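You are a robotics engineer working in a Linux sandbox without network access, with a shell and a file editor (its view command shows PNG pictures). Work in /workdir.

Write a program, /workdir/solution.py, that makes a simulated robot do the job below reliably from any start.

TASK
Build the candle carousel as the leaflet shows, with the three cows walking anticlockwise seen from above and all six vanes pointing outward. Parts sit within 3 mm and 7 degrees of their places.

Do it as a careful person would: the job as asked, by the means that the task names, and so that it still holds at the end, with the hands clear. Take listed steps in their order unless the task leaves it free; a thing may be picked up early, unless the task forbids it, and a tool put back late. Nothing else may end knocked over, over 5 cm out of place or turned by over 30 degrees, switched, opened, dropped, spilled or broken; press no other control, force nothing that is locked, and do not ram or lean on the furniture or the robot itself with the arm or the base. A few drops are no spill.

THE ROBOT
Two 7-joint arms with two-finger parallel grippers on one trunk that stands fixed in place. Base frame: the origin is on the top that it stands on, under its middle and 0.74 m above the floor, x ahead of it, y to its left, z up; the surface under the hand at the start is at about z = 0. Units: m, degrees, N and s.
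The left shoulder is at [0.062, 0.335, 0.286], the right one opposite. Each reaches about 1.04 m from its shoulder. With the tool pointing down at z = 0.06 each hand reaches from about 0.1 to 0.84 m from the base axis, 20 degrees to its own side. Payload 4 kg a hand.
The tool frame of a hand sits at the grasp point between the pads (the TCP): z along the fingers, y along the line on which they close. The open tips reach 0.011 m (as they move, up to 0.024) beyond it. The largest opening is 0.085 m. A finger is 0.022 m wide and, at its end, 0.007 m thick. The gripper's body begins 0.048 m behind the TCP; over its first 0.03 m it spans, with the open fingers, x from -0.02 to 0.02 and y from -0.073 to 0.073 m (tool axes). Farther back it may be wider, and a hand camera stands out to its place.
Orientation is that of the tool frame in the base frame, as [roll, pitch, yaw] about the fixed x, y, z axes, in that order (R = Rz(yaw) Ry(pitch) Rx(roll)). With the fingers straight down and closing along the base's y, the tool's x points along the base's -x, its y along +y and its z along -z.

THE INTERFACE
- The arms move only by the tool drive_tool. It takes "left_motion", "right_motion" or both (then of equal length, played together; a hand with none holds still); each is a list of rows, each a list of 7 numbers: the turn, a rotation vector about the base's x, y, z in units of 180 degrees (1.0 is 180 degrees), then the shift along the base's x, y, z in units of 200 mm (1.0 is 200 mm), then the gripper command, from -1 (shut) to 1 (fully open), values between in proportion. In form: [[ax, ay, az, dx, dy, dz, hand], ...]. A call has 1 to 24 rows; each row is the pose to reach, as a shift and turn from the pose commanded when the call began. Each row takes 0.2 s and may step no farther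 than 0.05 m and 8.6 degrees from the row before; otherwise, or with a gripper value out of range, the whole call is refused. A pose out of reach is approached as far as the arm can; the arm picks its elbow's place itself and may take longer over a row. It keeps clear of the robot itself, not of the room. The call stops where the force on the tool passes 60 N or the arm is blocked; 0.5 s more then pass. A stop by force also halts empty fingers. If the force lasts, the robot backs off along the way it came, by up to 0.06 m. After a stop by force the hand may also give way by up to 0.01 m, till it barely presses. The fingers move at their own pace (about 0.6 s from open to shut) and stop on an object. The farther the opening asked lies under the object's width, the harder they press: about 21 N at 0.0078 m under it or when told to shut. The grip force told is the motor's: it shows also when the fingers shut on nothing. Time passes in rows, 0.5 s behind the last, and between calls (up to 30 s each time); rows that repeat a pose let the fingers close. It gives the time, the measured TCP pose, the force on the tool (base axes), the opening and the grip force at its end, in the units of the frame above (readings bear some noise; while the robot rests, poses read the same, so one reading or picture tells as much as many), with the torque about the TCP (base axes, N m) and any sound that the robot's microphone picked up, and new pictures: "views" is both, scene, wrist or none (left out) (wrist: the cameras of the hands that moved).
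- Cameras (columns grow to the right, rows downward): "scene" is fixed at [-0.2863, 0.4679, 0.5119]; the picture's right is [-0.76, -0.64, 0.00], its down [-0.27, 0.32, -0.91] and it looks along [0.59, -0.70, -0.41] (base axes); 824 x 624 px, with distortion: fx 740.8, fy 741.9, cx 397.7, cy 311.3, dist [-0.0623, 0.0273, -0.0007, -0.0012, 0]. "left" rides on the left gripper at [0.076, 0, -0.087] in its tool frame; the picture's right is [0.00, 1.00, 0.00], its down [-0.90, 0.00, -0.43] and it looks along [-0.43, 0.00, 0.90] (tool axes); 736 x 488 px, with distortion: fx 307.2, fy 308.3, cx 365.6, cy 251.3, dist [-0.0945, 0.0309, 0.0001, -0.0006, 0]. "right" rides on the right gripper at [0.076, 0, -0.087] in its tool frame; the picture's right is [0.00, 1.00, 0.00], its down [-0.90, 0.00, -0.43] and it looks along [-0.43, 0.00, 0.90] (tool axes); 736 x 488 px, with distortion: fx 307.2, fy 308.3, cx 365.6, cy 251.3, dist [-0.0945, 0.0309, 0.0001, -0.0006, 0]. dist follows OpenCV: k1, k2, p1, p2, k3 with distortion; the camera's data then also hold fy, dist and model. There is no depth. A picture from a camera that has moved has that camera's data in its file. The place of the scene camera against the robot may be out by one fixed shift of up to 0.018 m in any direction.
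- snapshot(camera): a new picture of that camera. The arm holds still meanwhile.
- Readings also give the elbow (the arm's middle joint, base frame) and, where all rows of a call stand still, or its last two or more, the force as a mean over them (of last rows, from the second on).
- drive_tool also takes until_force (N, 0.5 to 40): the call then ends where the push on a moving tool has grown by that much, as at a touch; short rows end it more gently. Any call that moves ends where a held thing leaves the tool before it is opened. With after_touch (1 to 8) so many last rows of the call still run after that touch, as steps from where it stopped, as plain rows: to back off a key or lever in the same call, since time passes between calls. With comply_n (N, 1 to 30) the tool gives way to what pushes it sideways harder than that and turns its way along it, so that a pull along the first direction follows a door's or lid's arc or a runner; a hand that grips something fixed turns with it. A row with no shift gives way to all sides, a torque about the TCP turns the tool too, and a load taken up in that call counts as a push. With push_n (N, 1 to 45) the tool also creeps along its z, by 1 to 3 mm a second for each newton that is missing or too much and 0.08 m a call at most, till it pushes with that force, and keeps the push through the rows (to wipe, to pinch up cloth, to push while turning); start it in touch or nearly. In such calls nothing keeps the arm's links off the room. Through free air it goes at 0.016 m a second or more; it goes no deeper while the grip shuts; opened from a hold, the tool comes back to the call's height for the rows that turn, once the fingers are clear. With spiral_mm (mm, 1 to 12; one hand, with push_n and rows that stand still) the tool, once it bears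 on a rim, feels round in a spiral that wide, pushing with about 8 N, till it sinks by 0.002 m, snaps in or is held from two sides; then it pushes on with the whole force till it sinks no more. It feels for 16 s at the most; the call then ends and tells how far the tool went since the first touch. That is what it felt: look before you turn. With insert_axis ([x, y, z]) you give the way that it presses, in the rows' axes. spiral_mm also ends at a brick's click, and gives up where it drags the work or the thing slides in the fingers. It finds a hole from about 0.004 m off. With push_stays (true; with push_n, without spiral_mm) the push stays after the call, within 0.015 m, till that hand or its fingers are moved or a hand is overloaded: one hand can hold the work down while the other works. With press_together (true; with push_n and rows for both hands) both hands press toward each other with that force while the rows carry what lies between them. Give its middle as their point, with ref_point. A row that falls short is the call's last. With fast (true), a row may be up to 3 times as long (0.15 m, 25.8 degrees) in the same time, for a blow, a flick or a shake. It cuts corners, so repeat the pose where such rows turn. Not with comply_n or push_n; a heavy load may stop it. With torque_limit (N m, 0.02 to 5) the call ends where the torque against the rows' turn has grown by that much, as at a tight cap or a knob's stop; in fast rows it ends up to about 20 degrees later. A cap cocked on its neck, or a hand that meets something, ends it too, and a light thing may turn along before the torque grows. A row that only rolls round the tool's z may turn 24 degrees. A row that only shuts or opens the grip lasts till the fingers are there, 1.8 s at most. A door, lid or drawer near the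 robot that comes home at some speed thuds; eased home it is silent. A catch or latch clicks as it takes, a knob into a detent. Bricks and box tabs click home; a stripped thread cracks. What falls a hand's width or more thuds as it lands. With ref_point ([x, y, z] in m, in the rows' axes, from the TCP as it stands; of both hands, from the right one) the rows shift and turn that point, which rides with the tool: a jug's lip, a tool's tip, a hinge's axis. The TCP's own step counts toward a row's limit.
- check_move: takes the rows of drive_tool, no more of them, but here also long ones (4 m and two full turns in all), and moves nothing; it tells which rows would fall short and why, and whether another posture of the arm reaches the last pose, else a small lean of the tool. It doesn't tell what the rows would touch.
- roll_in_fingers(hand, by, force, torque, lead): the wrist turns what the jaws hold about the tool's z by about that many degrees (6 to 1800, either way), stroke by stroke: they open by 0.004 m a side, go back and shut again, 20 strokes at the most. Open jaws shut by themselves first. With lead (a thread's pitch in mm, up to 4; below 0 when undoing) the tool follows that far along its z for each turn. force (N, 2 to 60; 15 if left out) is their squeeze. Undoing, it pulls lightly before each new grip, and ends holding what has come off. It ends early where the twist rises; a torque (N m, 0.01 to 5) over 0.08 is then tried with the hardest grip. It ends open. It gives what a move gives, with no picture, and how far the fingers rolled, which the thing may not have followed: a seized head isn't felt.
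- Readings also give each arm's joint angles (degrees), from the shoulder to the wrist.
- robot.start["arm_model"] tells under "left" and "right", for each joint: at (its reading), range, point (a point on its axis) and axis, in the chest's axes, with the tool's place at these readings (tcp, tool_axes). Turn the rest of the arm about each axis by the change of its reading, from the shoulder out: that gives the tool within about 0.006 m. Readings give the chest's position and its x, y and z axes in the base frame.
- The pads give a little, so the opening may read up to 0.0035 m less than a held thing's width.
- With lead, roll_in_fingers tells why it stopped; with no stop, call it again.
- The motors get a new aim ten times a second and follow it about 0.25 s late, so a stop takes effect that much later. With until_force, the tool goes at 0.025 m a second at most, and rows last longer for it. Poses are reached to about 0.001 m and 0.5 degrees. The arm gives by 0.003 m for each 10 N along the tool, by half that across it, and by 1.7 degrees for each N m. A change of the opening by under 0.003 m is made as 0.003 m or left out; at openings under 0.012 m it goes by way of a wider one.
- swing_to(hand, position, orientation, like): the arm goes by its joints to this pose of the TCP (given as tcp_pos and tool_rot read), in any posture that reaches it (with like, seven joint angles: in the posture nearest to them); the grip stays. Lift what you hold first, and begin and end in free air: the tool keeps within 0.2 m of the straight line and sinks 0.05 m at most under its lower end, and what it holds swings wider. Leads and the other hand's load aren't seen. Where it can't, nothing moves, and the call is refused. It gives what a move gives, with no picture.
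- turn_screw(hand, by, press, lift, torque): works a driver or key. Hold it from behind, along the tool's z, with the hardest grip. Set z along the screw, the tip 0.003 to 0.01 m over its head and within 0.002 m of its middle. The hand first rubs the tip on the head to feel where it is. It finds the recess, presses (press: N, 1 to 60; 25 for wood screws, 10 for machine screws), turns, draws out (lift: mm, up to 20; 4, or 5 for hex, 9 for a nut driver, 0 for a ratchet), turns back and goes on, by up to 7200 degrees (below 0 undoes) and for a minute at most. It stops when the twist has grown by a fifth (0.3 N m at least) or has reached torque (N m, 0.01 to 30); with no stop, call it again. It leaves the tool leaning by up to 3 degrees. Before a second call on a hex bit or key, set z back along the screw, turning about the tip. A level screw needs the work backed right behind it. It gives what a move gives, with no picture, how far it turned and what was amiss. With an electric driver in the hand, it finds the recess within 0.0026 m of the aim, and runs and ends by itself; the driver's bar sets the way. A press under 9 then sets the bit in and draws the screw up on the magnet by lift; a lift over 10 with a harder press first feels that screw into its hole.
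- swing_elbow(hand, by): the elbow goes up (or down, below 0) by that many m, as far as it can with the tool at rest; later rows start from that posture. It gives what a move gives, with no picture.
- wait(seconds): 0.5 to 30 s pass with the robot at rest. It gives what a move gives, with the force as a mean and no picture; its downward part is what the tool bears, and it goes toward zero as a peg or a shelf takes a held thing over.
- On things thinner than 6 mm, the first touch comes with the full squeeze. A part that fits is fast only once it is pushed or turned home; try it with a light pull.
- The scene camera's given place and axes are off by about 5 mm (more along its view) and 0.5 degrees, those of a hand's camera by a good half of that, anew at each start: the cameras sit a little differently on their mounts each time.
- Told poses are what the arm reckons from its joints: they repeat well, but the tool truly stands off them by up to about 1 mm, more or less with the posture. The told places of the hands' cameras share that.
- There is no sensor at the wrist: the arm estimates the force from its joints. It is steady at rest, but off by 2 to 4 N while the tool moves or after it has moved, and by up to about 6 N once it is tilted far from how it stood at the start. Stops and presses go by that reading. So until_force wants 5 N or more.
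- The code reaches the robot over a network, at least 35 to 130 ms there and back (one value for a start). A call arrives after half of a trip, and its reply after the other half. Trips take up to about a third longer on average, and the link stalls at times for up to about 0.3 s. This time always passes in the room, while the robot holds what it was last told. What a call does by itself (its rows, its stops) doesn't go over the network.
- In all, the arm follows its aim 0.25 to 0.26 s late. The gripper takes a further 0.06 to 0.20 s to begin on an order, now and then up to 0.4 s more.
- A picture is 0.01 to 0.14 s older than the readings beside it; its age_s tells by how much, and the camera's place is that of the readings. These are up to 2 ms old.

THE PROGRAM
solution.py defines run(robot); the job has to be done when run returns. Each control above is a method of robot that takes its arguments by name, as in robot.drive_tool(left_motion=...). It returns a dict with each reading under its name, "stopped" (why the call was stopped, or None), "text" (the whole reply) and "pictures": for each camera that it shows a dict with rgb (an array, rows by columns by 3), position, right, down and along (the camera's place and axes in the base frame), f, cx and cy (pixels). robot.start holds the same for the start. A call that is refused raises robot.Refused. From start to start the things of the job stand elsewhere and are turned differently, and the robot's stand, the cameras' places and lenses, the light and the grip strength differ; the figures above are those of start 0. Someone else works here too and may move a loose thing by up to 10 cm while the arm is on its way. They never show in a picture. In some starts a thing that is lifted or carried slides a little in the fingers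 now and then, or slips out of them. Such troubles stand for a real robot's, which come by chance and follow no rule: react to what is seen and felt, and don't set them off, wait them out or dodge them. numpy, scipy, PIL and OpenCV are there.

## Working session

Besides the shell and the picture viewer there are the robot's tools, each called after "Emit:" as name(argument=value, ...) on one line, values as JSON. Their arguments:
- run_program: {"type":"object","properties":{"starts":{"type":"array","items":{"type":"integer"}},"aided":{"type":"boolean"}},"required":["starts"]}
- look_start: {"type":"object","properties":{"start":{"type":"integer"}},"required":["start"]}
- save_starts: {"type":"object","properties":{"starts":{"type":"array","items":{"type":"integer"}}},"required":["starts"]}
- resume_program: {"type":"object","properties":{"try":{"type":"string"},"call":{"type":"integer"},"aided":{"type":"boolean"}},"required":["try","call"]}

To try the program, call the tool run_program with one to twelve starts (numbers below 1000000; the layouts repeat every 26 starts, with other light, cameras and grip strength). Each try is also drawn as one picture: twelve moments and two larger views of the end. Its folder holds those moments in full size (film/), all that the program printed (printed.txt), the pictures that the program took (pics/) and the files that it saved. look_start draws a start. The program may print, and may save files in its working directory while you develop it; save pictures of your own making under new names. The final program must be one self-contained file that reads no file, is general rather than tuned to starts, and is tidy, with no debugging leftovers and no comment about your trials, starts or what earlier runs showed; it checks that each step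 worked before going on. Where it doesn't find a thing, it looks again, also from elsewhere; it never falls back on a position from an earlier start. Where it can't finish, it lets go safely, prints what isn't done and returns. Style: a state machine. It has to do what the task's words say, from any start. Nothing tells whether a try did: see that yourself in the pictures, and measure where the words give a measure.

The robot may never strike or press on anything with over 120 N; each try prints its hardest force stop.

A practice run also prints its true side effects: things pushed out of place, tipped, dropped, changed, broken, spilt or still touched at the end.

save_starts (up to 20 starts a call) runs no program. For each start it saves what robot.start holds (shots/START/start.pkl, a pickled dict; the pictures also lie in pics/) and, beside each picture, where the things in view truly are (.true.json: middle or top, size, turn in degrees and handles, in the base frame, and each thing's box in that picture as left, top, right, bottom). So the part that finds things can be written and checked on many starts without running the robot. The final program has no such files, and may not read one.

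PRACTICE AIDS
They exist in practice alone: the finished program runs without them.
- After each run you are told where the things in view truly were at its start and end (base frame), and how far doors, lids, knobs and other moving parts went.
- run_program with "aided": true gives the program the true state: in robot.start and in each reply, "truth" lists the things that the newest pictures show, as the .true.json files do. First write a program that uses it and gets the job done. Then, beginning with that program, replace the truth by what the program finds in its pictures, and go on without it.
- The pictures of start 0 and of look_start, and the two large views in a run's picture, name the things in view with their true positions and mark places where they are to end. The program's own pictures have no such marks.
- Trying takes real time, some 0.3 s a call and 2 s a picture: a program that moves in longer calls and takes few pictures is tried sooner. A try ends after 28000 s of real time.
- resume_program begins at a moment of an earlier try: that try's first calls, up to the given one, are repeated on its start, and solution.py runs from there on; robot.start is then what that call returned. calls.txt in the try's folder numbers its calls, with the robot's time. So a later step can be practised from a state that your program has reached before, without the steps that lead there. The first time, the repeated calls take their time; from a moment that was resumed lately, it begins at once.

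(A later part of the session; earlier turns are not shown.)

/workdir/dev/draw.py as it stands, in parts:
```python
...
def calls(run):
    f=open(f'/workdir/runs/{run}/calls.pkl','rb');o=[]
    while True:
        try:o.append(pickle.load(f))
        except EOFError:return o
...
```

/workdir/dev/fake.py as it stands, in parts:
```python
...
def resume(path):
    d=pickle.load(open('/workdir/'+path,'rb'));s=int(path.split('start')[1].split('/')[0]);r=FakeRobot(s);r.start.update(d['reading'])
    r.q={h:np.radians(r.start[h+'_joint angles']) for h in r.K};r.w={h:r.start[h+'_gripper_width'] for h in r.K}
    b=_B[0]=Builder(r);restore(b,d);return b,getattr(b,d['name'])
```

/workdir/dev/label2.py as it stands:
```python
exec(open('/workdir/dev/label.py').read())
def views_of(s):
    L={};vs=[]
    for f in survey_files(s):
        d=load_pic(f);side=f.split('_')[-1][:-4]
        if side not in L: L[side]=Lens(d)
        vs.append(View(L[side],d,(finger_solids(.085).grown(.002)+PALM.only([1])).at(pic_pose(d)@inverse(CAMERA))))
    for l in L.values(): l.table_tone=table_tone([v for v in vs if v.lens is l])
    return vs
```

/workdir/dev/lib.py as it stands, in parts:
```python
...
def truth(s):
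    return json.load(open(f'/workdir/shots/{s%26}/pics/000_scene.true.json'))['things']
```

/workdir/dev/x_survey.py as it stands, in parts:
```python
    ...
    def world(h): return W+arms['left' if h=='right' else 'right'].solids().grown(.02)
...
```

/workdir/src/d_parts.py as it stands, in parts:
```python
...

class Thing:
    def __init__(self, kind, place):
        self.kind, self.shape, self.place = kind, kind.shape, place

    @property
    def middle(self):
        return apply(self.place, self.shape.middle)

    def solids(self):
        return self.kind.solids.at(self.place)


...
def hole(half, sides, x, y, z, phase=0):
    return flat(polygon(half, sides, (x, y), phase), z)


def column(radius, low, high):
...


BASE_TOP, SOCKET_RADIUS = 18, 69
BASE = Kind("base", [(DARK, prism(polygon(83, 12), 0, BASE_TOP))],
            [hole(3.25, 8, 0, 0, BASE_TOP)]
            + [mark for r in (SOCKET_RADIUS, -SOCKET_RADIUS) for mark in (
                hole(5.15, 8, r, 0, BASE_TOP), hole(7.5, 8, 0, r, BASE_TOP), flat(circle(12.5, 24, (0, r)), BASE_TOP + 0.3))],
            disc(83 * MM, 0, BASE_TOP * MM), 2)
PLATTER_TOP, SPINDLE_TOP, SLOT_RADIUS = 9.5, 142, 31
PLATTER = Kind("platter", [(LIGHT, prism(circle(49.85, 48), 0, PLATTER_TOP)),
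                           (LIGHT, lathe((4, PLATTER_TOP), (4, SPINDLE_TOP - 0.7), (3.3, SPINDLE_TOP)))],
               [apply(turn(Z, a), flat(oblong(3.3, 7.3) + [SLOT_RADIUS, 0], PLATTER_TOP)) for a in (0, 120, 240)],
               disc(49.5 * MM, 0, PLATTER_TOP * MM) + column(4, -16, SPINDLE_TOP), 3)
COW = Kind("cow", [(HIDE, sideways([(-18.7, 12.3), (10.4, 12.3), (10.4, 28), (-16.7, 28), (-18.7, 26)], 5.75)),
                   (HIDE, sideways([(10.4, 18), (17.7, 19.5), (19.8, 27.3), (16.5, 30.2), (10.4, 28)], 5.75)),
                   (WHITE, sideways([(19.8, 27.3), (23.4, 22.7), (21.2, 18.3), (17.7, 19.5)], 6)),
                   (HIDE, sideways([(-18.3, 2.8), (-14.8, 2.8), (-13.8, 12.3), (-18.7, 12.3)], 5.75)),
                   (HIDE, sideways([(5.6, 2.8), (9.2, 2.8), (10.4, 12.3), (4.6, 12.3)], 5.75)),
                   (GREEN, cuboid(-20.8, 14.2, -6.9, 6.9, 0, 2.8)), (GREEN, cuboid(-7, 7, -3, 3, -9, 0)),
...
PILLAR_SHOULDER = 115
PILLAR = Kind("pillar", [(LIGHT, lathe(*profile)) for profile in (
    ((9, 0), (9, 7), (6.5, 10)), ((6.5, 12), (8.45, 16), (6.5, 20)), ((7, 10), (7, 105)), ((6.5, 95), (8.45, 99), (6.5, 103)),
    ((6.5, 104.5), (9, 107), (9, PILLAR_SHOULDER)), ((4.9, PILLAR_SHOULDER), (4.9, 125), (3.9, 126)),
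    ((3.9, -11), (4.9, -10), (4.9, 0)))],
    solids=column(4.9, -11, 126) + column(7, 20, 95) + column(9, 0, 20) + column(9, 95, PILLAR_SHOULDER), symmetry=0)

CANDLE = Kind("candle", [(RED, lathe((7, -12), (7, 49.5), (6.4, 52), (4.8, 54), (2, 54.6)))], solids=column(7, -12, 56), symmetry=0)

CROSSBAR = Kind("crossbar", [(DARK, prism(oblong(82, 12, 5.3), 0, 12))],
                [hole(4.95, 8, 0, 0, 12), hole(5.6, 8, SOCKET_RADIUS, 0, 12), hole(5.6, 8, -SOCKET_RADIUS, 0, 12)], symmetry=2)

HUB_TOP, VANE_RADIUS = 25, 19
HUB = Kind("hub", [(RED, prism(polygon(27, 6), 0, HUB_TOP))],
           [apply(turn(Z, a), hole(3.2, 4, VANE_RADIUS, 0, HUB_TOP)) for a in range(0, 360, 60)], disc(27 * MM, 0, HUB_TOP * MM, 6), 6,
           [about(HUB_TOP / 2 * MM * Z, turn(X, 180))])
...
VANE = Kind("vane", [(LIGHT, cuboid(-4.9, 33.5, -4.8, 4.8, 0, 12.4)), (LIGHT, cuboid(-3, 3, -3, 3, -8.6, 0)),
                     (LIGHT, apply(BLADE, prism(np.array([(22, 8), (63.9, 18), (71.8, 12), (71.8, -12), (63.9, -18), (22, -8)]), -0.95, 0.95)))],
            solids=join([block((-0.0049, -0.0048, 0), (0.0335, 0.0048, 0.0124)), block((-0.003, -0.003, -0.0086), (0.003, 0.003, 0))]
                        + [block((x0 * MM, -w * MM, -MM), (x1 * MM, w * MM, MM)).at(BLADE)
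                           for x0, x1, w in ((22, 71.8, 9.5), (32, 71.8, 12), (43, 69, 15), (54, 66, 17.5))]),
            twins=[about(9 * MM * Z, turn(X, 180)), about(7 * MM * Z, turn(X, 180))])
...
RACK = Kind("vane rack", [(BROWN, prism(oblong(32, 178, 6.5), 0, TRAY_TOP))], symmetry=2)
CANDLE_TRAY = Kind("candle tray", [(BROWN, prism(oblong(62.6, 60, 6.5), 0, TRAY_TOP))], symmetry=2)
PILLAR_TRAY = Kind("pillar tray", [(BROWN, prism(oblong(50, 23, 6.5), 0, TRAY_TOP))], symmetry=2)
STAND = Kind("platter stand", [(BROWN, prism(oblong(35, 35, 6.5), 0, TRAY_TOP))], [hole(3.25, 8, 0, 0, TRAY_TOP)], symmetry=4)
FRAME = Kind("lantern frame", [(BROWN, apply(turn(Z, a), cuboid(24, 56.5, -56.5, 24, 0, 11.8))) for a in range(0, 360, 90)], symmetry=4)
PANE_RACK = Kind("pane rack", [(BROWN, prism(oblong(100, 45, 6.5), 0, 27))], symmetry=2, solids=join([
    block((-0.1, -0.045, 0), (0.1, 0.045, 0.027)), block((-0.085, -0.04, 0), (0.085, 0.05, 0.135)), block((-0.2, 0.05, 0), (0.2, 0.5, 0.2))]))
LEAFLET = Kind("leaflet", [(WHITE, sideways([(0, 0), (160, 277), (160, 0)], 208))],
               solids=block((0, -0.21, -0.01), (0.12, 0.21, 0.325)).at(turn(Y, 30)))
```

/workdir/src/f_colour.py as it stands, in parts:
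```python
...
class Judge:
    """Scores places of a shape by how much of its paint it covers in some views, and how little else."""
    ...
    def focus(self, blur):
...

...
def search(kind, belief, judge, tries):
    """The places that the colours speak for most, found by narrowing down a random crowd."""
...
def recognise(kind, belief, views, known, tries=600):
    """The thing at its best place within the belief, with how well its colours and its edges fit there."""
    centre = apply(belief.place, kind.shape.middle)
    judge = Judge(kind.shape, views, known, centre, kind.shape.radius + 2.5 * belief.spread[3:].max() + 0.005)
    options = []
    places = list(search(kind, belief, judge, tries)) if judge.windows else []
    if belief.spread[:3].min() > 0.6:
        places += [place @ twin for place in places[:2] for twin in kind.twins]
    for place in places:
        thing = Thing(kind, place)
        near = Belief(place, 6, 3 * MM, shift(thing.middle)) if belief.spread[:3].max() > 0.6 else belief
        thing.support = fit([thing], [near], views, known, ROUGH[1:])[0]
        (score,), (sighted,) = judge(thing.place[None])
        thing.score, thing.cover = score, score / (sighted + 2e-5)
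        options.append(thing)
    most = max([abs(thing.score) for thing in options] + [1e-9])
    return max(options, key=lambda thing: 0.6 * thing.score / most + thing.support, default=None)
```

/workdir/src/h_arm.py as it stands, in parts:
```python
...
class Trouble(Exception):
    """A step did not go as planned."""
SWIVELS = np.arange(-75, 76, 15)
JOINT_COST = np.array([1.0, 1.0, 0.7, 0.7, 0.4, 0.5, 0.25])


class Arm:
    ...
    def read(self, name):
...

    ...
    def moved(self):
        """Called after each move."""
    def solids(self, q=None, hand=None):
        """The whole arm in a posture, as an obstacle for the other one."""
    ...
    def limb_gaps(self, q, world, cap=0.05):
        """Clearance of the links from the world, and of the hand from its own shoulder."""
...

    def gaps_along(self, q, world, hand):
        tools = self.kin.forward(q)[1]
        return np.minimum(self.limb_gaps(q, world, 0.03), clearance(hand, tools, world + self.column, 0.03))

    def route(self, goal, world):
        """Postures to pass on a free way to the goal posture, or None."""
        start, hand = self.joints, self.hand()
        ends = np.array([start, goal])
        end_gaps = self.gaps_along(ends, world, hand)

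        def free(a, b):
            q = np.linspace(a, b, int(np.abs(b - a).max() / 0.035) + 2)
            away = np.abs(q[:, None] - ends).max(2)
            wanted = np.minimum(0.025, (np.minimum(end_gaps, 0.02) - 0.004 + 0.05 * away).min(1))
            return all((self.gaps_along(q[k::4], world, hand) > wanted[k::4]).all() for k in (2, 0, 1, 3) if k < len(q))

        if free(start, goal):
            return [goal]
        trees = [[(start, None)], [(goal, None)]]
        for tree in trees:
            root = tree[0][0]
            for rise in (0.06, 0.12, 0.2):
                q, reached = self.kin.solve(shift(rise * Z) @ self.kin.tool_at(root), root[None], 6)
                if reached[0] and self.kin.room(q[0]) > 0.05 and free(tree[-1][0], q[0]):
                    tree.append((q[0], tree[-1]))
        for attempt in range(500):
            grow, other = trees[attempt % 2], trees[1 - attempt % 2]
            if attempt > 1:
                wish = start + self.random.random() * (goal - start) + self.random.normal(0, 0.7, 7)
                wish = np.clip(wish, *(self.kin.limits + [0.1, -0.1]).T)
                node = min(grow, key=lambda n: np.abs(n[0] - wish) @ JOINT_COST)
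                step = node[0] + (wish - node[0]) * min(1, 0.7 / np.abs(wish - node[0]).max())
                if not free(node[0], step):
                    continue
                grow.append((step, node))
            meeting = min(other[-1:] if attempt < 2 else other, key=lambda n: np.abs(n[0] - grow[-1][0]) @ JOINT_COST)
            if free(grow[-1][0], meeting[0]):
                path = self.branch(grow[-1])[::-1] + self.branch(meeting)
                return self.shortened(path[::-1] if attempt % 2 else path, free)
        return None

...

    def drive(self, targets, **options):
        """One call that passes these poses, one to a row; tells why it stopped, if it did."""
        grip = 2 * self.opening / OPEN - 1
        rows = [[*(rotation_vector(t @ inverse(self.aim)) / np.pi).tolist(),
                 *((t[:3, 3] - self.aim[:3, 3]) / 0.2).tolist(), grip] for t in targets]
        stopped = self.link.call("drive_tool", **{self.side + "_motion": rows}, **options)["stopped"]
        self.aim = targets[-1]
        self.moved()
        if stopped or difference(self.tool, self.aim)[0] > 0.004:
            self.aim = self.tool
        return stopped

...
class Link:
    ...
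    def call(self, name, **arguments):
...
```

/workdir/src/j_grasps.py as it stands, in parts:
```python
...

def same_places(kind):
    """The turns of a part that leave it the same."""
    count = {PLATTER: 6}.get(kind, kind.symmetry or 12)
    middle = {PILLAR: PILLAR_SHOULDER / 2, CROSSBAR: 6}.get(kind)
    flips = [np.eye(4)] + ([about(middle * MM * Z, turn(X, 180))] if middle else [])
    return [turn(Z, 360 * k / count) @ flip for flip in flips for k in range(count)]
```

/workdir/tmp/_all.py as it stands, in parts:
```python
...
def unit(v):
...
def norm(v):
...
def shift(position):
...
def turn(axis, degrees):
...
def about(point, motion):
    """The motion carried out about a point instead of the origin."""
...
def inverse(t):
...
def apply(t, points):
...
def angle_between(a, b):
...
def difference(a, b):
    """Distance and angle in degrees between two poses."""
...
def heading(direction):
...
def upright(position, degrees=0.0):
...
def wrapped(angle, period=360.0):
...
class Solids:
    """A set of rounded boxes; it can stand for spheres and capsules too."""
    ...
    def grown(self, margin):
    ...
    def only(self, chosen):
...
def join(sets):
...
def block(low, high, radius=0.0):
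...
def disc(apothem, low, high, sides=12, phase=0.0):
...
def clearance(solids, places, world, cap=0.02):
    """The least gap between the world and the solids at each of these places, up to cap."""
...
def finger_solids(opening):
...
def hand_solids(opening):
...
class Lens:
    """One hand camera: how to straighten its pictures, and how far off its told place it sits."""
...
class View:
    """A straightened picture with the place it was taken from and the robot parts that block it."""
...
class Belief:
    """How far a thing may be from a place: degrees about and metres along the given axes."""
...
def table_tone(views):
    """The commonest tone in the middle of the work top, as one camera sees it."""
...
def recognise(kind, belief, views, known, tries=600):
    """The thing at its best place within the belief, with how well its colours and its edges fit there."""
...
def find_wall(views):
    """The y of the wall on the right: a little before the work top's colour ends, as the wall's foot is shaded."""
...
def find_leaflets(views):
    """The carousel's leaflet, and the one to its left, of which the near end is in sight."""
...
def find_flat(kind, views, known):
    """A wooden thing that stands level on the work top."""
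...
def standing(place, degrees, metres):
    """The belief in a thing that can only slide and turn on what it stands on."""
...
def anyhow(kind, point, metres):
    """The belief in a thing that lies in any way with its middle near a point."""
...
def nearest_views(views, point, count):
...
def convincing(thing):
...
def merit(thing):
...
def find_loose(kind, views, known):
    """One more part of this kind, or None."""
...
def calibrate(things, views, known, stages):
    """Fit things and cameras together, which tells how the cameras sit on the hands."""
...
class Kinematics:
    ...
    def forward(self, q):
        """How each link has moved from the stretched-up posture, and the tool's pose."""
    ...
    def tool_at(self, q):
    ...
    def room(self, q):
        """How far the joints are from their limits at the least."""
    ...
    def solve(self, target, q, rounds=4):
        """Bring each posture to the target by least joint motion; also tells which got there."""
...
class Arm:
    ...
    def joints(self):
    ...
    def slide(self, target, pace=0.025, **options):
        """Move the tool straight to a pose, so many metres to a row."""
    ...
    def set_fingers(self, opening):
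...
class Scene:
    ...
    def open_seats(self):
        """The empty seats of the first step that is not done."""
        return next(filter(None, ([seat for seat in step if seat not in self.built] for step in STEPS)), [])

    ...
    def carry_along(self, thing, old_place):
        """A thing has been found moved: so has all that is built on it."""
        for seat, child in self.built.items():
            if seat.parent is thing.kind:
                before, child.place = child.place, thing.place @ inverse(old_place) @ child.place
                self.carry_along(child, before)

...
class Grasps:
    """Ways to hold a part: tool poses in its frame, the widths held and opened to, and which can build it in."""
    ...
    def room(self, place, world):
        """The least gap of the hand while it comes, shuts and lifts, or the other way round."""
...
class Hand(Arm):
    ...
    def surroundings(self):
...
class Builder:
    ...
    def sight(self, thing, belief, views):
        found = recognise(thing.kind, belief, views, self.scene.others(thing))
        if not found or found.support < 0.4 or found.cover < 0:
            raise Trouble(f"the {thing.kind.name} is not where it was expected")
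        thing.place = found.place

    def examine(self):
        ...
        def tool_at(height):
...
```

```bash
cd /workdir && cp -r src tmp/src_bak1 && python3 - <<'E'
import re
p='/workdir/src/h_arm.py';s=open(p).read()
a=s.index('    def gaps_along');b=s.index('    def drive(self')
new='''    def gaps_along(self, q, world, hand):
        """How much room a posture leaves; the links are thicker than they need be, so theirs counts for more."""
        tools = self.kin.forward(q)[1]
        return np.minimum(self.limb_gaps(q, world, 0.02) + 0.01, clearance(hand, tools, world + self.column, 0.03))

    def route(self, goal, world):
        """Postures to pass on a free way to the goal posture, or None."""
        start, hand = self.joints, self.hand()
        ends = np.array([start, goal])
        end_gaps = self.gaps_along(ends, world, hand)

        def free(a, b):
            q = np.linspace(a, b, int(np.abs(b - a).max() / 0.035) + 2)
            away = np.abs(q[:, None] - ends).max(2)
            wanted = np.minimum(0.025, (np.minimum(end_gaps, 0.02) - 0.004 + 0.05 * away).min(1))
            return all((self.gaps_along(q[k::4], world, hand) > wanted[k::4]).all() for k in (2, 0, 1, 3) if k < len(q))

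        if free(start, goal):
            return [goal]
        trees = [[(start, None)], [(goal, None)]]
        for tree in trees:
            root = tree[0][0]
            tool = self.kin.tool_at(root)
            for way, step in itertools.product((unit(self.kin.shoulder * [0, 1, 0] - tool[:3, 3] + 0.4 * Z), -tool[:3, 2], Z), (0.05, 0.11, 0.2)):
                q, reached = self.kin.solve(shift(step * way) @ tool, root[None], 6)
                node = min(tree, key=lambda n: np.abs(n[0] - q[0]) @ JOINT_COST)
                if reached[0] and self.kin.room(q[0]) > 0.05 and free(node[0], q[0]):
                    tree.append((q[0], node))
        pairs = sorted(itertools.product(*trees), key=lambda pair: self.length(self.joined(*pair)))
        meeting = next((pair for pair in pairs[1:] if free(pair[0][0], pair[1][0])), None)
        for attempt in range(0 if meeting else 900):
            grow, other = trees[attempt % 2], trees[1 - attempt % 2]
            wish = start + self.random.random() * (goal - start) + self.random.normal(0, min(0.25 + attempt / 500, 0.9), 7)
            wish = np.clip(wish, *(self.kin.limits + [0.1, -0.1]).T)
            node = min(grow, key=lambda n: np.abs(n[0] - wish) @ JOINT_COST)
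            step = node[0] + (wish - node[0]) * min(1, 0.6 / np.abs(wish - node[0]).max())
            if free(node[0], step):
                grow.append((step, node))
                near = min(other, key=lambda n: np.abs(n[0] - step) @ JOINT_COST)
                if free(step, near[0]):
                    meeting = (near, grow[-1]) if attempt % 2 else (grow[-1], near)
                    break
        return meeting and self.shortened(self.shortened(self.joined(*meeting)[::-1], free)[::-1], free)[1:]

    @staticmethod
    def joined(first, second):
        """The postures from the root of one tree by way of two nodes to the root of the other."""
        def branch(node):
            return [node[0]] + (branch(node[1]) if node[1] else [])
        return branch(first)[::-1] + branch(second)

    @staticmethod
    def length(path):
        return norm(np.diff(path, axis=0) * JOINT_COST).sum()

    @staticmethod
    def shortened(path, free):
        """The path with its corners cut."""
        path = [q for a, b in zip(path, path[1:]) for q in np.linspace(a, b, 3, endpoint=False)] + path[-1:]
        kept, i = path[:1], 0
        while i < len(path) - 1:
            i = next(j for j in range(len(path) - 1, i, -1) if j <= i - i % 3 + 3 or free(path[i], path[j]))
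            kept.append(path[i])
        return kept

    def swing(self, q):
        """Go straight in joint space, in pieces so short that the arm has no call to seek a way of its own."""
        tools = self.kin.forward(np.linspace(self.joints, q, 9))[1][:, :3, 3]
        short = ((np.abs(q - self.joints) < LONGEST_SWING).all() and norm(tools - np.linspace(tools[0], tools[-1], 9)).max() < 0.1
                 and tools[:, 2].min() > min(tools[0, 2], tools[-1, 2]) - 0.025)
        target = self.kin.tool_at(q)
        if short:
            try:
                self.link.call("swing_to", hand=self.side, position=target[:3, 3].tolist(), like=np.degrees(q).tolist(),
                               orientation=Rotation.from_matrix(target[:3, :3]).as_euler("xyz", degrees=True).tolist())
            except Trouble:
                if np.abs(q - self.joints).max() < 0.2:
                    raise
                short = False
        if not short:
            self.swing((self.joints + q) / 2)
            return self.swing(q)
        elbows = apply(self.kin.forward(q[None])[0][0, 2], self.kin.points[3]), self.read("elbow")
        astray = self.link.reading["stopped"] or difference(self.tool, target)[0] > 0.01 or math.dist(*elbows) > 0.04
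        self.aim = self.tool if astray else target
        self.moved()
        if astray:
            raise Trouble(f"the {self.side} arm did not get where it was sent")

    def travel(self, goal, world):
        path = self.route(goal, world)
        if path is None:
            raise Trouble(f"the {self.side} arm has no free way")
        for q in path:
            self.swing(q)

'''
s=s[:a]+new+s[b:]
s=s.replace("JOINT_COST = np.array([1.0, 1.0, 0.7, 0.7, 0.4, 0.5, 0.25])\n","JOINT_COST = np.array([1.0, 1.0, 0.7, 0.7, 0.4, 0.5, 0.25])\nLONGEST_SWING = np.radians([50, 45, 60, 55, 90, 80, 130])\n")
open(p,'w').write(s)
E
cat > /tmp/a.py <<'E'
import os
os.chdir('/workdir/tmp/fake')
exec(open('/workdir/dev/lib.py').read());exec(open('/workdir/dev/fake.py').read())
STOCK=[];RESUME=None
exec(open('/workdir/dev/x_dev.py').read());_log=sys.stdout
np.set_printoptions(precision=3)
b,st=resume('runs/009_start2/state0105.pkl')
h=b.hands[1];W=h.surroundings()
for q in ([4,-18,0,80,0,100],[-25,-20,-25,80,0,105],[-30,-22,-28,82,-10,105],[-35,-22,-30,82,-12,110],[-40,-20,-35,80,-12,110]):
    q=np.radians(q+[0]);L,T=h.kin.forward(q[None]);print(np.degrees(q),apply(L[0,2],h.kin.points[3]),apply(L[0,4],h.kin.points[5]),h.limb_gaps(q[None],W,.2),T[0,:3,3],T[0,:3,2],[clearance(h.hand(),T@turn(Z,a),W,.2)[0].round(3) for a in (0,90,180,270)])
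h=b.hands[0];W=h.scene.solids()
for q in ([-25,-5,0,95,0,90],[-10,-18,0,82,0,105]):
    q=np.radians(q+[0]);L,T=h.kin.forward(q[None]);print(np.degrees(q),apply(L[0,2],h.kin.points[3]),apply(L[0,4],h.kin.points[5]),h.limb_gaps(q[None],W,.2),T[0,:3,3],T[0,:3,2])
h=b.hands[1];W=h.surroundings()
for i in range(3):
    t=time.time();p=h.route(np.radians([-35,-22,-30,82,-12,110,-91]),W);print(np.degrees(p).round(),time.time()-t)
for n,name,k,r in pickle.load(open('/workdir/runs/012_start0/calls.pkl','rb')),:
    print(r.keys())
E
python3 /tmp/a.py
```

```text
[  4. -18.   0.  80.   0. 100.   0.] [-0.069 -0.345  0.686] [ 0.207 -0.319  0.834] [0.015] [ 0.302 -0.312  0.539] [ 0.308  0.021 -0.951] [np.float64(0.064), np.float64(0.027), np.float64(0.064), np.float64(0.078)]
[-25. -20. -25.  80.   0. 105.   0.] [-0.075 -0.274  0.68 ] [ 0.202 -0.252  0.827] [0.059] [ 0.272 -0.297  0.529] [ 0.226 -0.146 -0.963] [np.float64(0.092), np.float64(0.061), np.float64(0.092), np.float64(0.109)]
[-30. -22. -28.  82. -10. 105.   0.] [-0.082 -0.255  0.675] [ 0.198 -0.241  0.817] [0.062] [ 0.263 -0.247  0.515] [ 0.211 -0.018 -0.977] [np.float64(0.132), np.float64(0.097), np.float64(0.132), np.float64(0.148)]
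[-35. -22. -30.  82. -12. 110.   0.] [-0.075 -0.243  0.675] [ 0.206 -0.243  0.815] [0.063] [ 0.243 -0.244  0.508] [ 0.118 -0.005 -0.993] [np.float64(0.134), np.float64(0.097), np.float64(0.134), np.float64(0.15)]
[-40. -20. -35.  80. -12. 110.   0.] [-0.057 -0.24   0.68 ] [ 0.226 -0.239  0.817] [0.064] [ 0.259 -0.243  0.509] [ 0.105 -0.012 -0.994] [np.float64(0.136), np.float64(0.1), np.float64(0.136), np.float64(0.152)]
[-25.  -5.   0.  95.   0.  90.   0.] [0.024 0.319 0.705] [0.312 0.446 0.705] [0.125] [0.312 0.446 0.396] [ 0. -0. -1.]
[-10. -18.   0.  82.   0. 105.   0.] [-0.069  0.313  0.686] [0.21  0.355 0.824] [0.128] [0.269 0.365 0.52 ] [ 0.188  0.033 -0.982]
[[   3.   21.    6.  117.  -42.   53. -100.]
 [ -35.  -22.  -30.   82.  -12.  110.  -91.]] 0.08976554870605469
[[   3.   21.    6.  117.  -42.   53. -100.]
 [ -35.  -22.  -30.   82.  -12.  110.  -91.]] 0.08626532554626465
[[   3.   21.    6.  117.  -42.   53. -100.]
 [ -35.  -22.  -30.   82.  -12.  110.  -91.]] 0.08613348007202148
dict_keys(['stopped', 'text', 'taken'])
```

```bash
cd /workdir && cat > src/i_scene.py <<'E'


# ------------------------------------------------------------------ the leaflet's steps, and what is known of the work top

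class Seat:
    """Where a part belongs on the part that carries it, how far it slides in to get there, and the
    outermost point of it that has to meet a hole or a peg."""

    def __init__(self, kind, parent, offset, depth, corner):
        self.kind, self.parent, self.offset, self.depth = kind, parent, offset, depth * MM
        self.corners = MM * np.array(corner) * [[1, 1, 1], [-1, -1, 1]]


PLATTER_HEIGHT, HUB_HEIGHT = 23.6, 130
STEPS = ([Seat(PLATTER, BASE, upright(PLATTER_HEIGHT * MM * Z, 30), 12, (0, 0, -16))],
         [Seat(COW, PLATTER, turn(Z, a) @ upright(MM * np.array([SLOT_RADIUS, 0, PLATTER_TOP]), 90), 9, (7, 0, -9)) for a in (0, 120, 240)],
         [Seat(PILLAR, BASE, shift(MM * np.array([r, 0, BASE_TOP])), 11, (0, 0, -11)) for r in (SOCKET_RADIUS, -SOCKET_RADIUS)],
         [Seat(CANDLE, BASE, shift(MM * np.array([0, r, BASE_TOP])), 12, (0, 0, -12)) for r in (SOCKET_RADIUS, -SOCKET_RADIUS)],
         [Seat(CROSSBAR, BASE, shift((BASE_TOP + PILLAR_SHOULDER) * MM * Z), 11, (SOCKET_RADIUS, 0, 0))],
         [Seat(HUB, PLATTER, upright(HUB_HEIGHT * MM * Z, -30), 12, (0, 0, 0))],
         [Seat(VANE, HUB, turn(Z, a) @ shift(MM * np.array([VANE_RADIUS, 0, HUB_TOP])), 8.6, (3, 3, -8.6)) for a in range(0, 360, 60)])
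PARTS = {step[0].kind: len(step) for step in STEPS}
SEARCH_ORDER = (BASE, RACK, CANDLE_TRAY, PILLAR_TRAY, PLATTER, PILLAR, HUB, CANDLE, CROSSBAR, FRAME, STAND, COW, VANE)
SITE = disc(0.081, (BASE_TOP + 1) * MM, 0.2)


def same_places(kind):
    """The turns of a part after which it sits in its seat just as well."""
    count = {PLATTER: 6}.get(kind, kind.symmetry or 12)
    middle = {PILLAR: PILLAR_SHOULDER / 2, CROSSBAR: 6}.get(kind)
    flips = [np.eye(4)] + ([about(middle * MM * Z, turn(X, 180))] if middle else [])
    return [turn(Z, 360 * k / count) @ flip for flip in flips for k in range(count)]


class Scene:
    def __init__(self):
        self.things, self.built, self.wall = [], {}, -0.44

    def of(self, kind):
        return [thing for thing in self.things if thing.kind is kind]

    def others(self, *without):
        return [thing for thing in self.things if thing not in without]

    def loose(self):
        return [thing for thing in self.things if thing.kind in PARTS and thing not in self.built.values()]

    def open_seats(self):
        """The empty seats of the first step that is not done."""
        return next(filter(None, ([seat for seat in step if seat not in self.built] for step in STEPS)), [])

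    def parent(self, seat):
        return self.of(seat.parent)[0]

    def goal(self, seat):
        return self.parent(seat).place @ seat.offset

    def sits(self, part, seat):
        """Whether a part is home in a seat. Those that can spin there may be turned anyhow."""
        goals = [self.goal(seat) @ same for same in same_places(seat.kind)]
        off = part.middle - apply(goals[0], part.shape.middle)
        spins = part.kind in (PLATTER, HUB, PILLAR, CANDLE)
        angle = min(angle_between(goal[:3, 2], part.place[:3, 2]) if spins else difference(goal, part.place)[1] for goal in goals)
        return part.kind is seat.kind and abs(off[2]) < 2 * MM and norm(off) < 3.5 * MM and angle < 6

    def carry_along(self, thing, old_place, *without):
        """A thing has been found moved: so has all that is built on it."""
        for seat, child in self.built.items():
            if seat.parent is thing.kind and child not in without:
                before, child.place = child.place, thing.place @ inverse(old_place) @ child.place
                self.carry_along(child, before)

    def on_site(self):
        """The loose parts that lie where the carousel is to stand."""
        site = SITE.at(self.of(BASE)[0].place)
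        return [part for part in self.loose() if clearance(part.kind.solids, part.place, site)[0] < 0]

    def lying_on(self, part):
        lifted = [shift(height * Z) @ part.place for height in np.arange(0.006, 0.04, 0.004)]
        return [other for other in self.loose() if other is not part and other.middle[2] > part.place[2, 3] - 0.03
                and clearance(part.kind.solids, lifted, other.solids()).min() < -1.5 * MM]

    def room(self):
        """What stands round the work top: the robot's trunk, the walls, and the bounds of what has been seen."""
        back = min([thing.place[0, 3] for thing in self.of(LEAFLET)] + [0.51]) + 0.165
        return join([TRUNK, block((-1, self.wall - 0.2, 0), (1, self.wall, 2)), block((back, -1, 0), (1, 1, 2)),
                     block((-1, 0.66, 0), (1, 1, 2)), block((-1, -1, 0), (-0.32, 1, 2)), block((-1, -1, 1.05), (1, 1, 2))])

    def solids(self, *without):
        return join([TABLE, self.room()] + [thing.solids() for thing in self.others(*without)])

    def find_room(self, views):
        """Learn how the cameras see and sit, and where the fixed things stand."""
        for lens in {view.lens for view in views}:
            lens.table_tone = table_tone([view for view in views if view.lens is lens])
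        for stages in (CALIBRATION, CALIBRATION[1:]):
            marks = []
            for kind in (BASE, RACK, CANDLE_TRAY):
                marks.append(find_flat(kind, views, marks))
            calibrate(marks, views, marks, stages)
        self.wall, self.things = find_wall(views), find_leaflets(views)
        self.things.append(find_flat(PANE_RACK, views, self.things + marks[:2]))

    def still_there(self, thing, views):
        """Whether the pictures show a thing about where it was; its place is brought up to date."""
        others = self.others(thing)
        if thing.kind not in PARTS:
            return fit([thing], [standing(thing.place, 2, 2 * MM)], views, others, ROUGH)[0] > 0.4
        found = recognise(thing.kind, Belief(thing.place, 2, MM, shift(thing.middle)), nearest_views(views, thing.middle, 8), others, 100)
        if found and found.support > 0.5:
            thing.place = found.place
        return (not found or found.cover > -0.1) if thing in self.built.values() else convincing(found)

    def take_stock(self, views):
        """Keep what is still in its place, look for the rest, and note which parts are built in."""
        for thing in [thing for kind in SEARCH_ORDER for thing in self.of(kind)]:
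            if not self.still_there(thing, views):
                self.things.remove(thing)
        for kind in SEARCH_ORDER:
            while len(self.of(kind)) < PARTS.get(kind, 1):
                thing = self.find(kind, views)
                if not thing:
                    break
                self.things.append(thing)
        for k, thing in enumerate(self.things):
            if thing.kind in (COW, VANE) and -9 < merit(thing) < 0.3:
                again = recognise(thing.kind, anyhow(thing.kind, thing.middle, 0.008), nearest_views(views, thing.middle, 6), self.others(thing), 6000)
                self.things[k] = max(thing, again, key=merit)
        if not self.built:
            calibrate([thing for thing in self.things if thing.support > 0.6], views, self.things, FINE[:1])
        self.built = {}
        for seat in itertools.chain(*STEPS):
            if seat.parent is BASE or any(built.kind is seat.parent for built in self.built):
                self.built.update((seat, part) for part in self.of(seat.kind) if self.sits(part, seat))

    def find(self, kind, views):
        if kind not in PARTS:
            return find_flat(kind, views, self.things)
        for seat in itertools.chain(*STEPS):
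            if seat.kind is kind and self.built and self.of(seat.parent) and not any(self.sits(part, seat) for part in self.of(kind)):
                seated = Thing(kind, self.goal(seat))
                if self.still_there(seated, views):
                    return seated
        lying = find_flat(kind, views, self.things) if kind is CROSSBAR else None
        return lying if convincing(lying) else max(lying, find_loose(kind, views, self.things), key=merit)
E
python3 - <<'E'
p='/workdir/src/j_grasps.py';s=open(p).read()
s=s[:s.index('\n\ndef same_places')]
open(p,'w').write(s.rstrip('\n')+'\n')
p='/workdir/src/d_parts.py';s=open(p).read()
s=s.replace('''class Thing:
    def __init__(self, kind, place):
        self.kind, self.shape, self.place = kind, kind.shape, place
''','''class Thing:
    """A thing at a place. Support and cover tell how well its edges and its colours fitted when it was found."""

    def __init__(self, kind, place):
        self.kind, self.shape, self.place = kind, kind.shape, place
        self.support = self.cover = self.score = 0.0
''')
s=s.replace('''                [hole(4.95, 8, 0, 0, 12), hole(5.6, 8, SOCKET_RADIUS, 0, 12), hole(5.6, 8, -SOCKET_RADIUS, 0, 12)], symmetry=2)''',
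'''                [mark for half, x in ((4.95, 0), (5.6, SOCKET_RADIUS), (5.6, -SOCKET_RADIUS))
                 for mark in (hole(half, 8, x, 0, 12), hole(half, 8, x, 0, 0)[::-1])], symmetry=2)''')
open(p,'w').write(s)
p='/workdir/src/i_scene.py';s=open(p).read()
s=s.replace('''        for thing in [thing for kind in SEARCH_ORDER for thing in self.of(kind)]:
            if not self.still_there(thing, views):
                self.things.remove(thing)
''','''        for thing in [thing for kind in SEARCH_ORDER for thing in self.of(kind)]:
            if not self.still_there(thing, views):
                self.things.remove(thing)
        kept = len(self.things)
''').replace('''        for k, thing in enumerate(self.things):
            if thing.kind in (COW, VANE) and -9 < merit(thing) < 0.3:''','''        for k, thing in list(enumerate(self.things))[kept:]:
            if thing.kind in (COW, VANE) and merit(thing) < 0.3:''').replace('''            thing.place = found.place
        return (not''','''            thing.place, thing.support, thing.cover = found.place, found.support, found.cover
        return (not''').replace("if thing.support > 0.6], views","if thing.support > 0.6 and thing.kind is not PANE_RACK], views")
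open(p,'w').write(s)
E
cat > dev/t_find.py <<'E'
exec(open('/workdir/dev/label2.py').read())
def cmp(th,s):
    c=[t for t in truth(s) if t['name'].split()[-1]==th.kind.name]
    m=apply(th.place,{'platter':(0,0,.063),'pillar':(0,0,.0575),'candle':(0,0,.021)}.get(th.kind.name,th.shape.middle))
    if not c: return (f'{th.kind.name[:5]}(c{th.cover:.2f} s{th.support:.2f})' if th.support<.42 else '')
    t=min(c,key=lambda t:norm(np.array(t['centre'])-m));per=360/th.kind.symmetry if th.kind.symmetry else .01
    d=norm(np.array(t['centre'])-m)*1000;ti=angle_between(th.place[:3,2],Z)-t['tilt'];y=wrapped(heading(th.place[:3,0])-t['yaw']-30*(th.kind is PLATTER),per)
    if d<2.5 and abs(ti)<4 and abs(y)<4 and merit(th)>.12: return ''
    if d>30 and th.kind is VANE and merit(th)>.12: return '.'
    return f"{th.kind.name[:3]}({d:.1f} t{ti:.0f} y{y:.0f} c{th.cover:.2f} s{th.support:.2f})"
if __name__=='__main__':
  for s in map(int,sys.argv[1:]):
    vs=views_of(s);t=time.time();sc=Scene();sc.find_room(vs);sc.take_stock(vs);t1=time.time()
    miss=[k.name for k,n in PARTS.items() if len(sc.of(k))<n]
    old=list(sc.things);sc.take_stock(vs);new=[t.kind.name for t in sc.things if t not in old]
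    print(s,f'{t1-t:.0f}s {time.time()-t1:.0f}s',' '.join(filter(None,[cmp(t,s) for t in old[3:]])),'MISS' if miss else '',*miss,'| refound',*new,'| site',*[t.kind.name for t in sc.on_site()],'| on',*[f'{o.kind.name}/{p.kind.name}' for p in sc.loose() for o in sc.lying_on(p)],flush=True)
    d=pickle.load(open(f'/workdir/tmp/stock{s}.pkl','rb'))
    d.update(wall=sc.wall,things=[(t.kind.name,t.place) for t in sc.things],lens=[vs[0].lens.offset,vs[-1].lens.offset]);pickle.dump(d,open(f'/workdir/tmp/stock{s}.pkl','wb'))
E
python3 -c "
import pickle;print(pickle.load(open('/workdir/tmp/stock3.pkl','rb')).keys())"
mkdir -p tmp/stockbak; cp tmp/stock*.pkl tmp/stockbak/
export OPENBLAS_NUM_THREADS=1; (python3 dev/t_find.py $(seq 0 12) > tmp/f0.txt 2>&1 &) ; (python3 dev/t_find.py $(seq 13 25) > tmp/f1.txt 2>&1 &); sleep 100; cat tmp/f0.txt tmp/f1.txt
```

```text
dict_keys(['wall', 'things', 'lens', 'tones', 'key'])
0 24s 3s cro(0.8 t0 y-0 c0.35 s0.85) .  | refound | site | on platter/crossbar
1 24s 3s can(2.3 t3 y0 c0.50 s0.64) . van(1.1 t-1 y-1 c0.56 s0.82)  | refound | site vane | on vane/crossbar
2 26s 3s can(1.6 t2 y0 c0.56 s0.60) can(1.6 t1 y0 c0.49 s0.68) cro(0.8 t1 y-0 c0.33 s0.83) .  | refound | site | on platter/crossbar vane/crossbar
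13 25s 3s can(4.1 t0 y-0 c0.61 s0.70) can(2.8 t1 y-0 c0.58 s0.76) .  | refound | site vane vane | on
14 25s 3s .  | refound | site vane | on vane/crossbar
15 25s 3s can(2.5 t1 y-0 c0.49 s0.67) cow(1.7 t2 y1 c0.33 s0.75) .  | refound | site vane | on
```

```bash
cd /workdir && cat > src/k_hand.py <<'E'


# ------------------------------------------------------------------ an arm with its camera and what it holds

PARKED = {"left": (-10, -18, 0, 80, 0, 105), "right": (-25, -20, -25, 76, 0, 105)}
CLEAR = 0.018


def way_out(tool, direction, hand, world, least):
    """The nearest pose in a direction, at least so far off, at which the hand is well clear of the world."""
    poses = np.array([shift(step * direction) @ tool for step in np.arange(least, 0.2, 0.01)])
    gaps = clearance(hand, poses, world, CLEAR)
    blocked = np.flatnonzero(gaps < min(gaps[0], MM) - 1e-4)
    return poses[gaps[:blocked[0] if len(blocked) else None].argmax()]


class Hand(Arm):
    def __init__(self, link, side, scene):
        super().__init__(link, side)
        self.scene, self.lens = scene, Lens(link.reading["pictures"][side])
        self.other = self.part = self.grasp = None

    def surroundings(self):
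        return self.scene.solids(self.part, self.other.part) + self.other.solids().grown(0.01)

    def parked(self):
        return np.r_[np.radians(PARKED[self.side]), np.clip(self.joints[6], -2.5, 2.5)]

    def go(self, q, *unseen):
        if difference(self.kin.tool_at(q), self.tool)[0] > 0.01 or np.abs(q - self.joints).max() > 0.2:
            self.travel(q, join([self.surroundings(), *unseen]))

    def park(self, *unseen):
        self.go(self.parked(), *unseen)

    def moved(self):
        if self.part:
            self.part.place = self.tool @ inverse(self.grasp.tools[0])
            if not self.has(self.grasp):
                name = self.part.kind.name
                self.forget()
                raise Trouble(f"the {name} slipped in the {self.side} hand")

    def has(self, grasp):
        return abs(self.width - grasp.widths[0]) < 4 * MM

    def hold(self, part, grasp):
        """Note how the part sits in the fingers now."""
        self.part, self.grasp = part, Grasps([inverse(part.place) @ self.tool], *grasp.columns[1:])
        self.load = part.kind.solids.at(inverse(self.grasp.tools[0]))

    def forget(self):
        self.part, self.grasp, self.load = None, None, Solids()

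    def shut(self, grasp):
        self.set_fingers(0)
        if not self.has(grasp):
            raise Trouble(f"the {self.side} hand shut to {self.width / MM:.0f} mm instead of {grasp.widths[0] / MM:.0f}")

    def let_go(self):
        opening = self.grasp.openings[0]
        self.forget()
        self.set_fingers(opening)

    def reach(self, target, pace=0.005):
        """Move straight, feeling for anything in the way."""
        if self.slide(target, pace, until_force=8):
            raise Trouble(f"the {self.side} hand met something")

    def hop(self, target):
        """Go to a pose that is very near by way of one above it, since the joints stick over short ways."""
        if self.drive([shift(2.5 * MM * Z) @ target] * 2 + [target]):
            raise Trouble(f"the {self.side} hand was stopped")

    def lower(self, most, firm):
        """Go down in small steps till something bears the hand so firmly; tells whether anything did."""
        free, start = self.read("wrist_force")[2], self.aim
        for depth in np.arange(1.5 * MM, most + 1.5 * MM, 1.5 * MM):
            if self.drive([shift(-depth * Z) @ start]):
                raise Trouble(f"the {self.side} hand was stopped")
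            if self.read("wrist_force")[2] - free > firm:
                return True
        return False

    def leave(self, direction, least):
        """Move straight till the hand is well clear of everything."""
        if self.slide(way_out(self.aim, direction, self.hand(), self.surroundings(), least), 0.012):
            raise Trouble(f"the {self.side} hand was stopped as it left")

    def back_off(self):
        self.leave(-self.tool[:3, 2], STAND_OFF)

    def look(self):
        picture = self.link.call("snapshot", camera=self.side)["pictures"][self.side]
        own = (finger_solids(self.width).grown(MM) + PALM.only([1])).at(self.tool)
        return View(self.lens, picture, own + self.other.solids(hand=hand_solids(self.other.width).grown(MM)))
E
sleep 200; cat tmp/f0.txt tmp/f1.txt
```

```text
0 24s 3s cro(0.8 t0 y-0 c0.35 s0.85) .  | refound | site | on platter/crossbar
1 24s 3s can(2.3 t3 y0 c0.50 s0.64) . van(1.1 t-1 y-1 c0.56 s0.82)  | refound | site vane | on vane/crossbar
2 26s 3s can(1.6 t2 y0 c0.56 s0.60) can(1.6 t1 y0 c0.49 s0.68) cro(0.8 t1 y-0 c0.33 s0.83) .  | refound | site | on platter/crossbar vane/crossbar
3 28s 3s can(2.6 t1 y-0 c0.50 s0.73) . van(1.8 t0 y-0 c0.58 s0.77)  | refound pillar | site vane | on platter/crossbar
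4 25s 3s .  | refound | site | on vane/crossbar vane/crossbar
5 25s 3s can(1.8 t1 y-0 c0.54 s0.65) cow(1.3 t2 y-2 c0.28 s0.73) .  | refound | site vane | on
6 27s 4s can(1.6 t1 y-0 c0.55 s0.65) . MISS pillar | refound pillar | site | on vane/crossbar
7 25s 3s .  | refound | site | on vane/crossbar
8 26s 3s .  | refound | site | on
9 41s 8s hub(1.7 t180 y-0 c0.91 s0.73) can(1.3 t1 y0 c0.48 s0.63) cro(1.3 t1 y1 c0.00 s0.71) cow(3.2 t11 y2 c0.22 s0.68) .  | refound crossbar cow | site vane | on platter/crossbar
13 25s 3s can(4.1 t0 y-0 c0.61 s0.70) can(2.8 t1 y-0 c0.58 s0.76) .  | refound | site vane vane | on
14 25s 3s .  | refound | site vane | on vane/crossbar
15 25s 3s can(2.5 t1 y-0 c0.49 s0.67) cow(1.7 t2 y1 c0.33 s0.75) .  | refound | site vane | on
16 28s 5s can(2.1 t1 y0 c0.58 s0.63) can(5.5 t175 y0 c0.71 s0.60) cro(0.7 t1 y-0 c0.24 s0.80) cow(3.2 t6 y-2 c0.63 s0.62) .  | refound crossbar | site vane | on vane/crossbar
17 27s 3s .  | refound | site vane | on vane/crossbar
18 25s 3s can(2.5 t1 y0 c0.52 s0.64) can(2.5 t1 y0 c0.55 s0.67) cow(1.4 t2 y1 c0.27 s0.75) .  | refound | site vane | on vane/crossbar
19 24s 3s .  | refound | site vane | on
20 25s 4s can(1.0 t1 y-0 c0.56 s0.64) cro(1.4 t1 y-0 c0.21 s0.85) .  | refound crossbar | site vane | on platter/crossbar
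21 25s 3s can(2.9 t1 y-0 c0.50 s0.70) platt(c0.31 s0.38) .  | refound | site vane | on
22 24s 3s can(1.9 t2 y0 c0.53 s0.69) .  | refound | site vane | on
23 26s 4s cow(2.5 t1 y-1 c0.41 s0.71) . van(2.2 t-0 y1 c0.69 s0.72) MISS cow | refound pillar cow | site vane vane | on
```

```bash
cd /workdir && sleep 45; tail -n 3 tmp/f0.txt tmp/f1.txt; python3 - <<'E'
p='/workdir/src/f_colour.py';s=open(p).read()
s=s.replace('''    """The thing at its best place within the belief, with how well its colours and its edges fit there."""
    centre = apply(belief.place, kind.shape.middle)
    judge = Judge(kind.shape, views, known, centre, kind.shape.radius + 2.5 * belief.spread[3:].max() + 0.005)
    options = []
    places = list(search(kind, belief, judge, tries)) if judge.windows else []
''','''    """The thing at its best place within the belief, with how well its colours and its edges fit there.
    With no tries, only the edges draw it from the believed place."""
    centre = apply(belief.place, kind.shape.middle)
    judge = Judge(kind.shape, views, known, centre, kind.shape.radius + 2.5 * belief.spread[3:].max() + 0.005)
    if not judge.windows:
        return None
    judge.focus(0.3 * MM)
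    options, places = [], list(search(kind, belief, judge, tries)) if tries else [belief.place]
''').replace("thing.support, default=None)","thing.support)")
open(p,'w').write(s)
p='/workdir/src/i_scene.py';s=open(p).read()
s=s.replace("nearest_views(views, thing.middle, 8), others, 100)","nearest_views(views, thing.middle, 8), others, 0)")
s=s.replace("else convincing(found)","else merit(found) > -0.15 and found.support > 0.5")
open(p,'w').write(s)
p='/workdir/src/d_parts.py';s=open(p).read()
s=s.replace('''(4.8, 54), (2, 54.6)))], solids=column(7, -12, 56), symmetry=0)''','''(4.8, 54), (2, 54.6)))], solids=column(7, -12, 56), symmetry=0,
              twins=[about(21 * MM * Z, turn(X, 180))])''')
open(p,'w').write(s)
p='/workdir/dev/t_find.py';s=open(p).read()
s=s.replace("old=list(sc.things);sc.take_stock(vs);","first=' '.join(filter(None,[cmp(t,s) for t in sc.things[3:]]));keep=[(t.kind.name,t.place) for t in sc.things];old=list(sc.things);sc.take_stock(vs);").replace("' '.join(filter(None,[cmp(t,s) for t in old[3:]]))","first").replace("things=[(t.kind.name,t.place) for t in sc.things]","things=keep").replace("'| site',*[t.kind.name for t in sc.on_site()],'| on',*[f'{o.kind.name}/{p.kind.name}' for p in sc.loose() for o in sc.lying_on(p)],","")
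open(p,'w').write(s)
E
export OPENBLAS_NUM_THREADS=1; (python3 dev/t_find.py $(seq 0 12) > tmp/f0.txt 2>&1 &) ; (python3 dev/t_find.py $(seq 13 25) > tmp/f1.txt 2>&1 &); echo
```

```text
==> tmp/f0.txt <==
10 24s 4s cow(23.3 t134 y40 c0.80 s0.31) .  | refound cow | site vane | on platter/crossbar
11 25s 3s can(1.7 t0 y0 c0.49 s0.68) can(5.4 t178 y0 c0.64 s0.58) cow(1.1 t1 y1 c0.38 s0.72) . van(1.4 t0 y-0 c0.60 s0.80)  | refound | site | on vane/crossbar
12 24s 4s cow(3.5 t12 y0 c0.38 s0.58) .  | refound cow | site vane vane vane | on vane/crossbar

==> tmp/f1.txt <==
23 26s 4s cow(2.5 t1 y-1 c0.41 s0.71) . van(2.2 t-0 y1 c0.69 s0.72) MISS cow | refound pillar cow | site vane vane | on
24 23s 3s can(2.0 t1 y0 c0.56 s0.62) can(3.1 t1 y-0 c0.55 s0.69)  | refound | site | on vane/crossbar
25 23s 3s can(1.7 t1 y-0 c0.52 s0.62) .  | refound | site vane | on cow/vane
```

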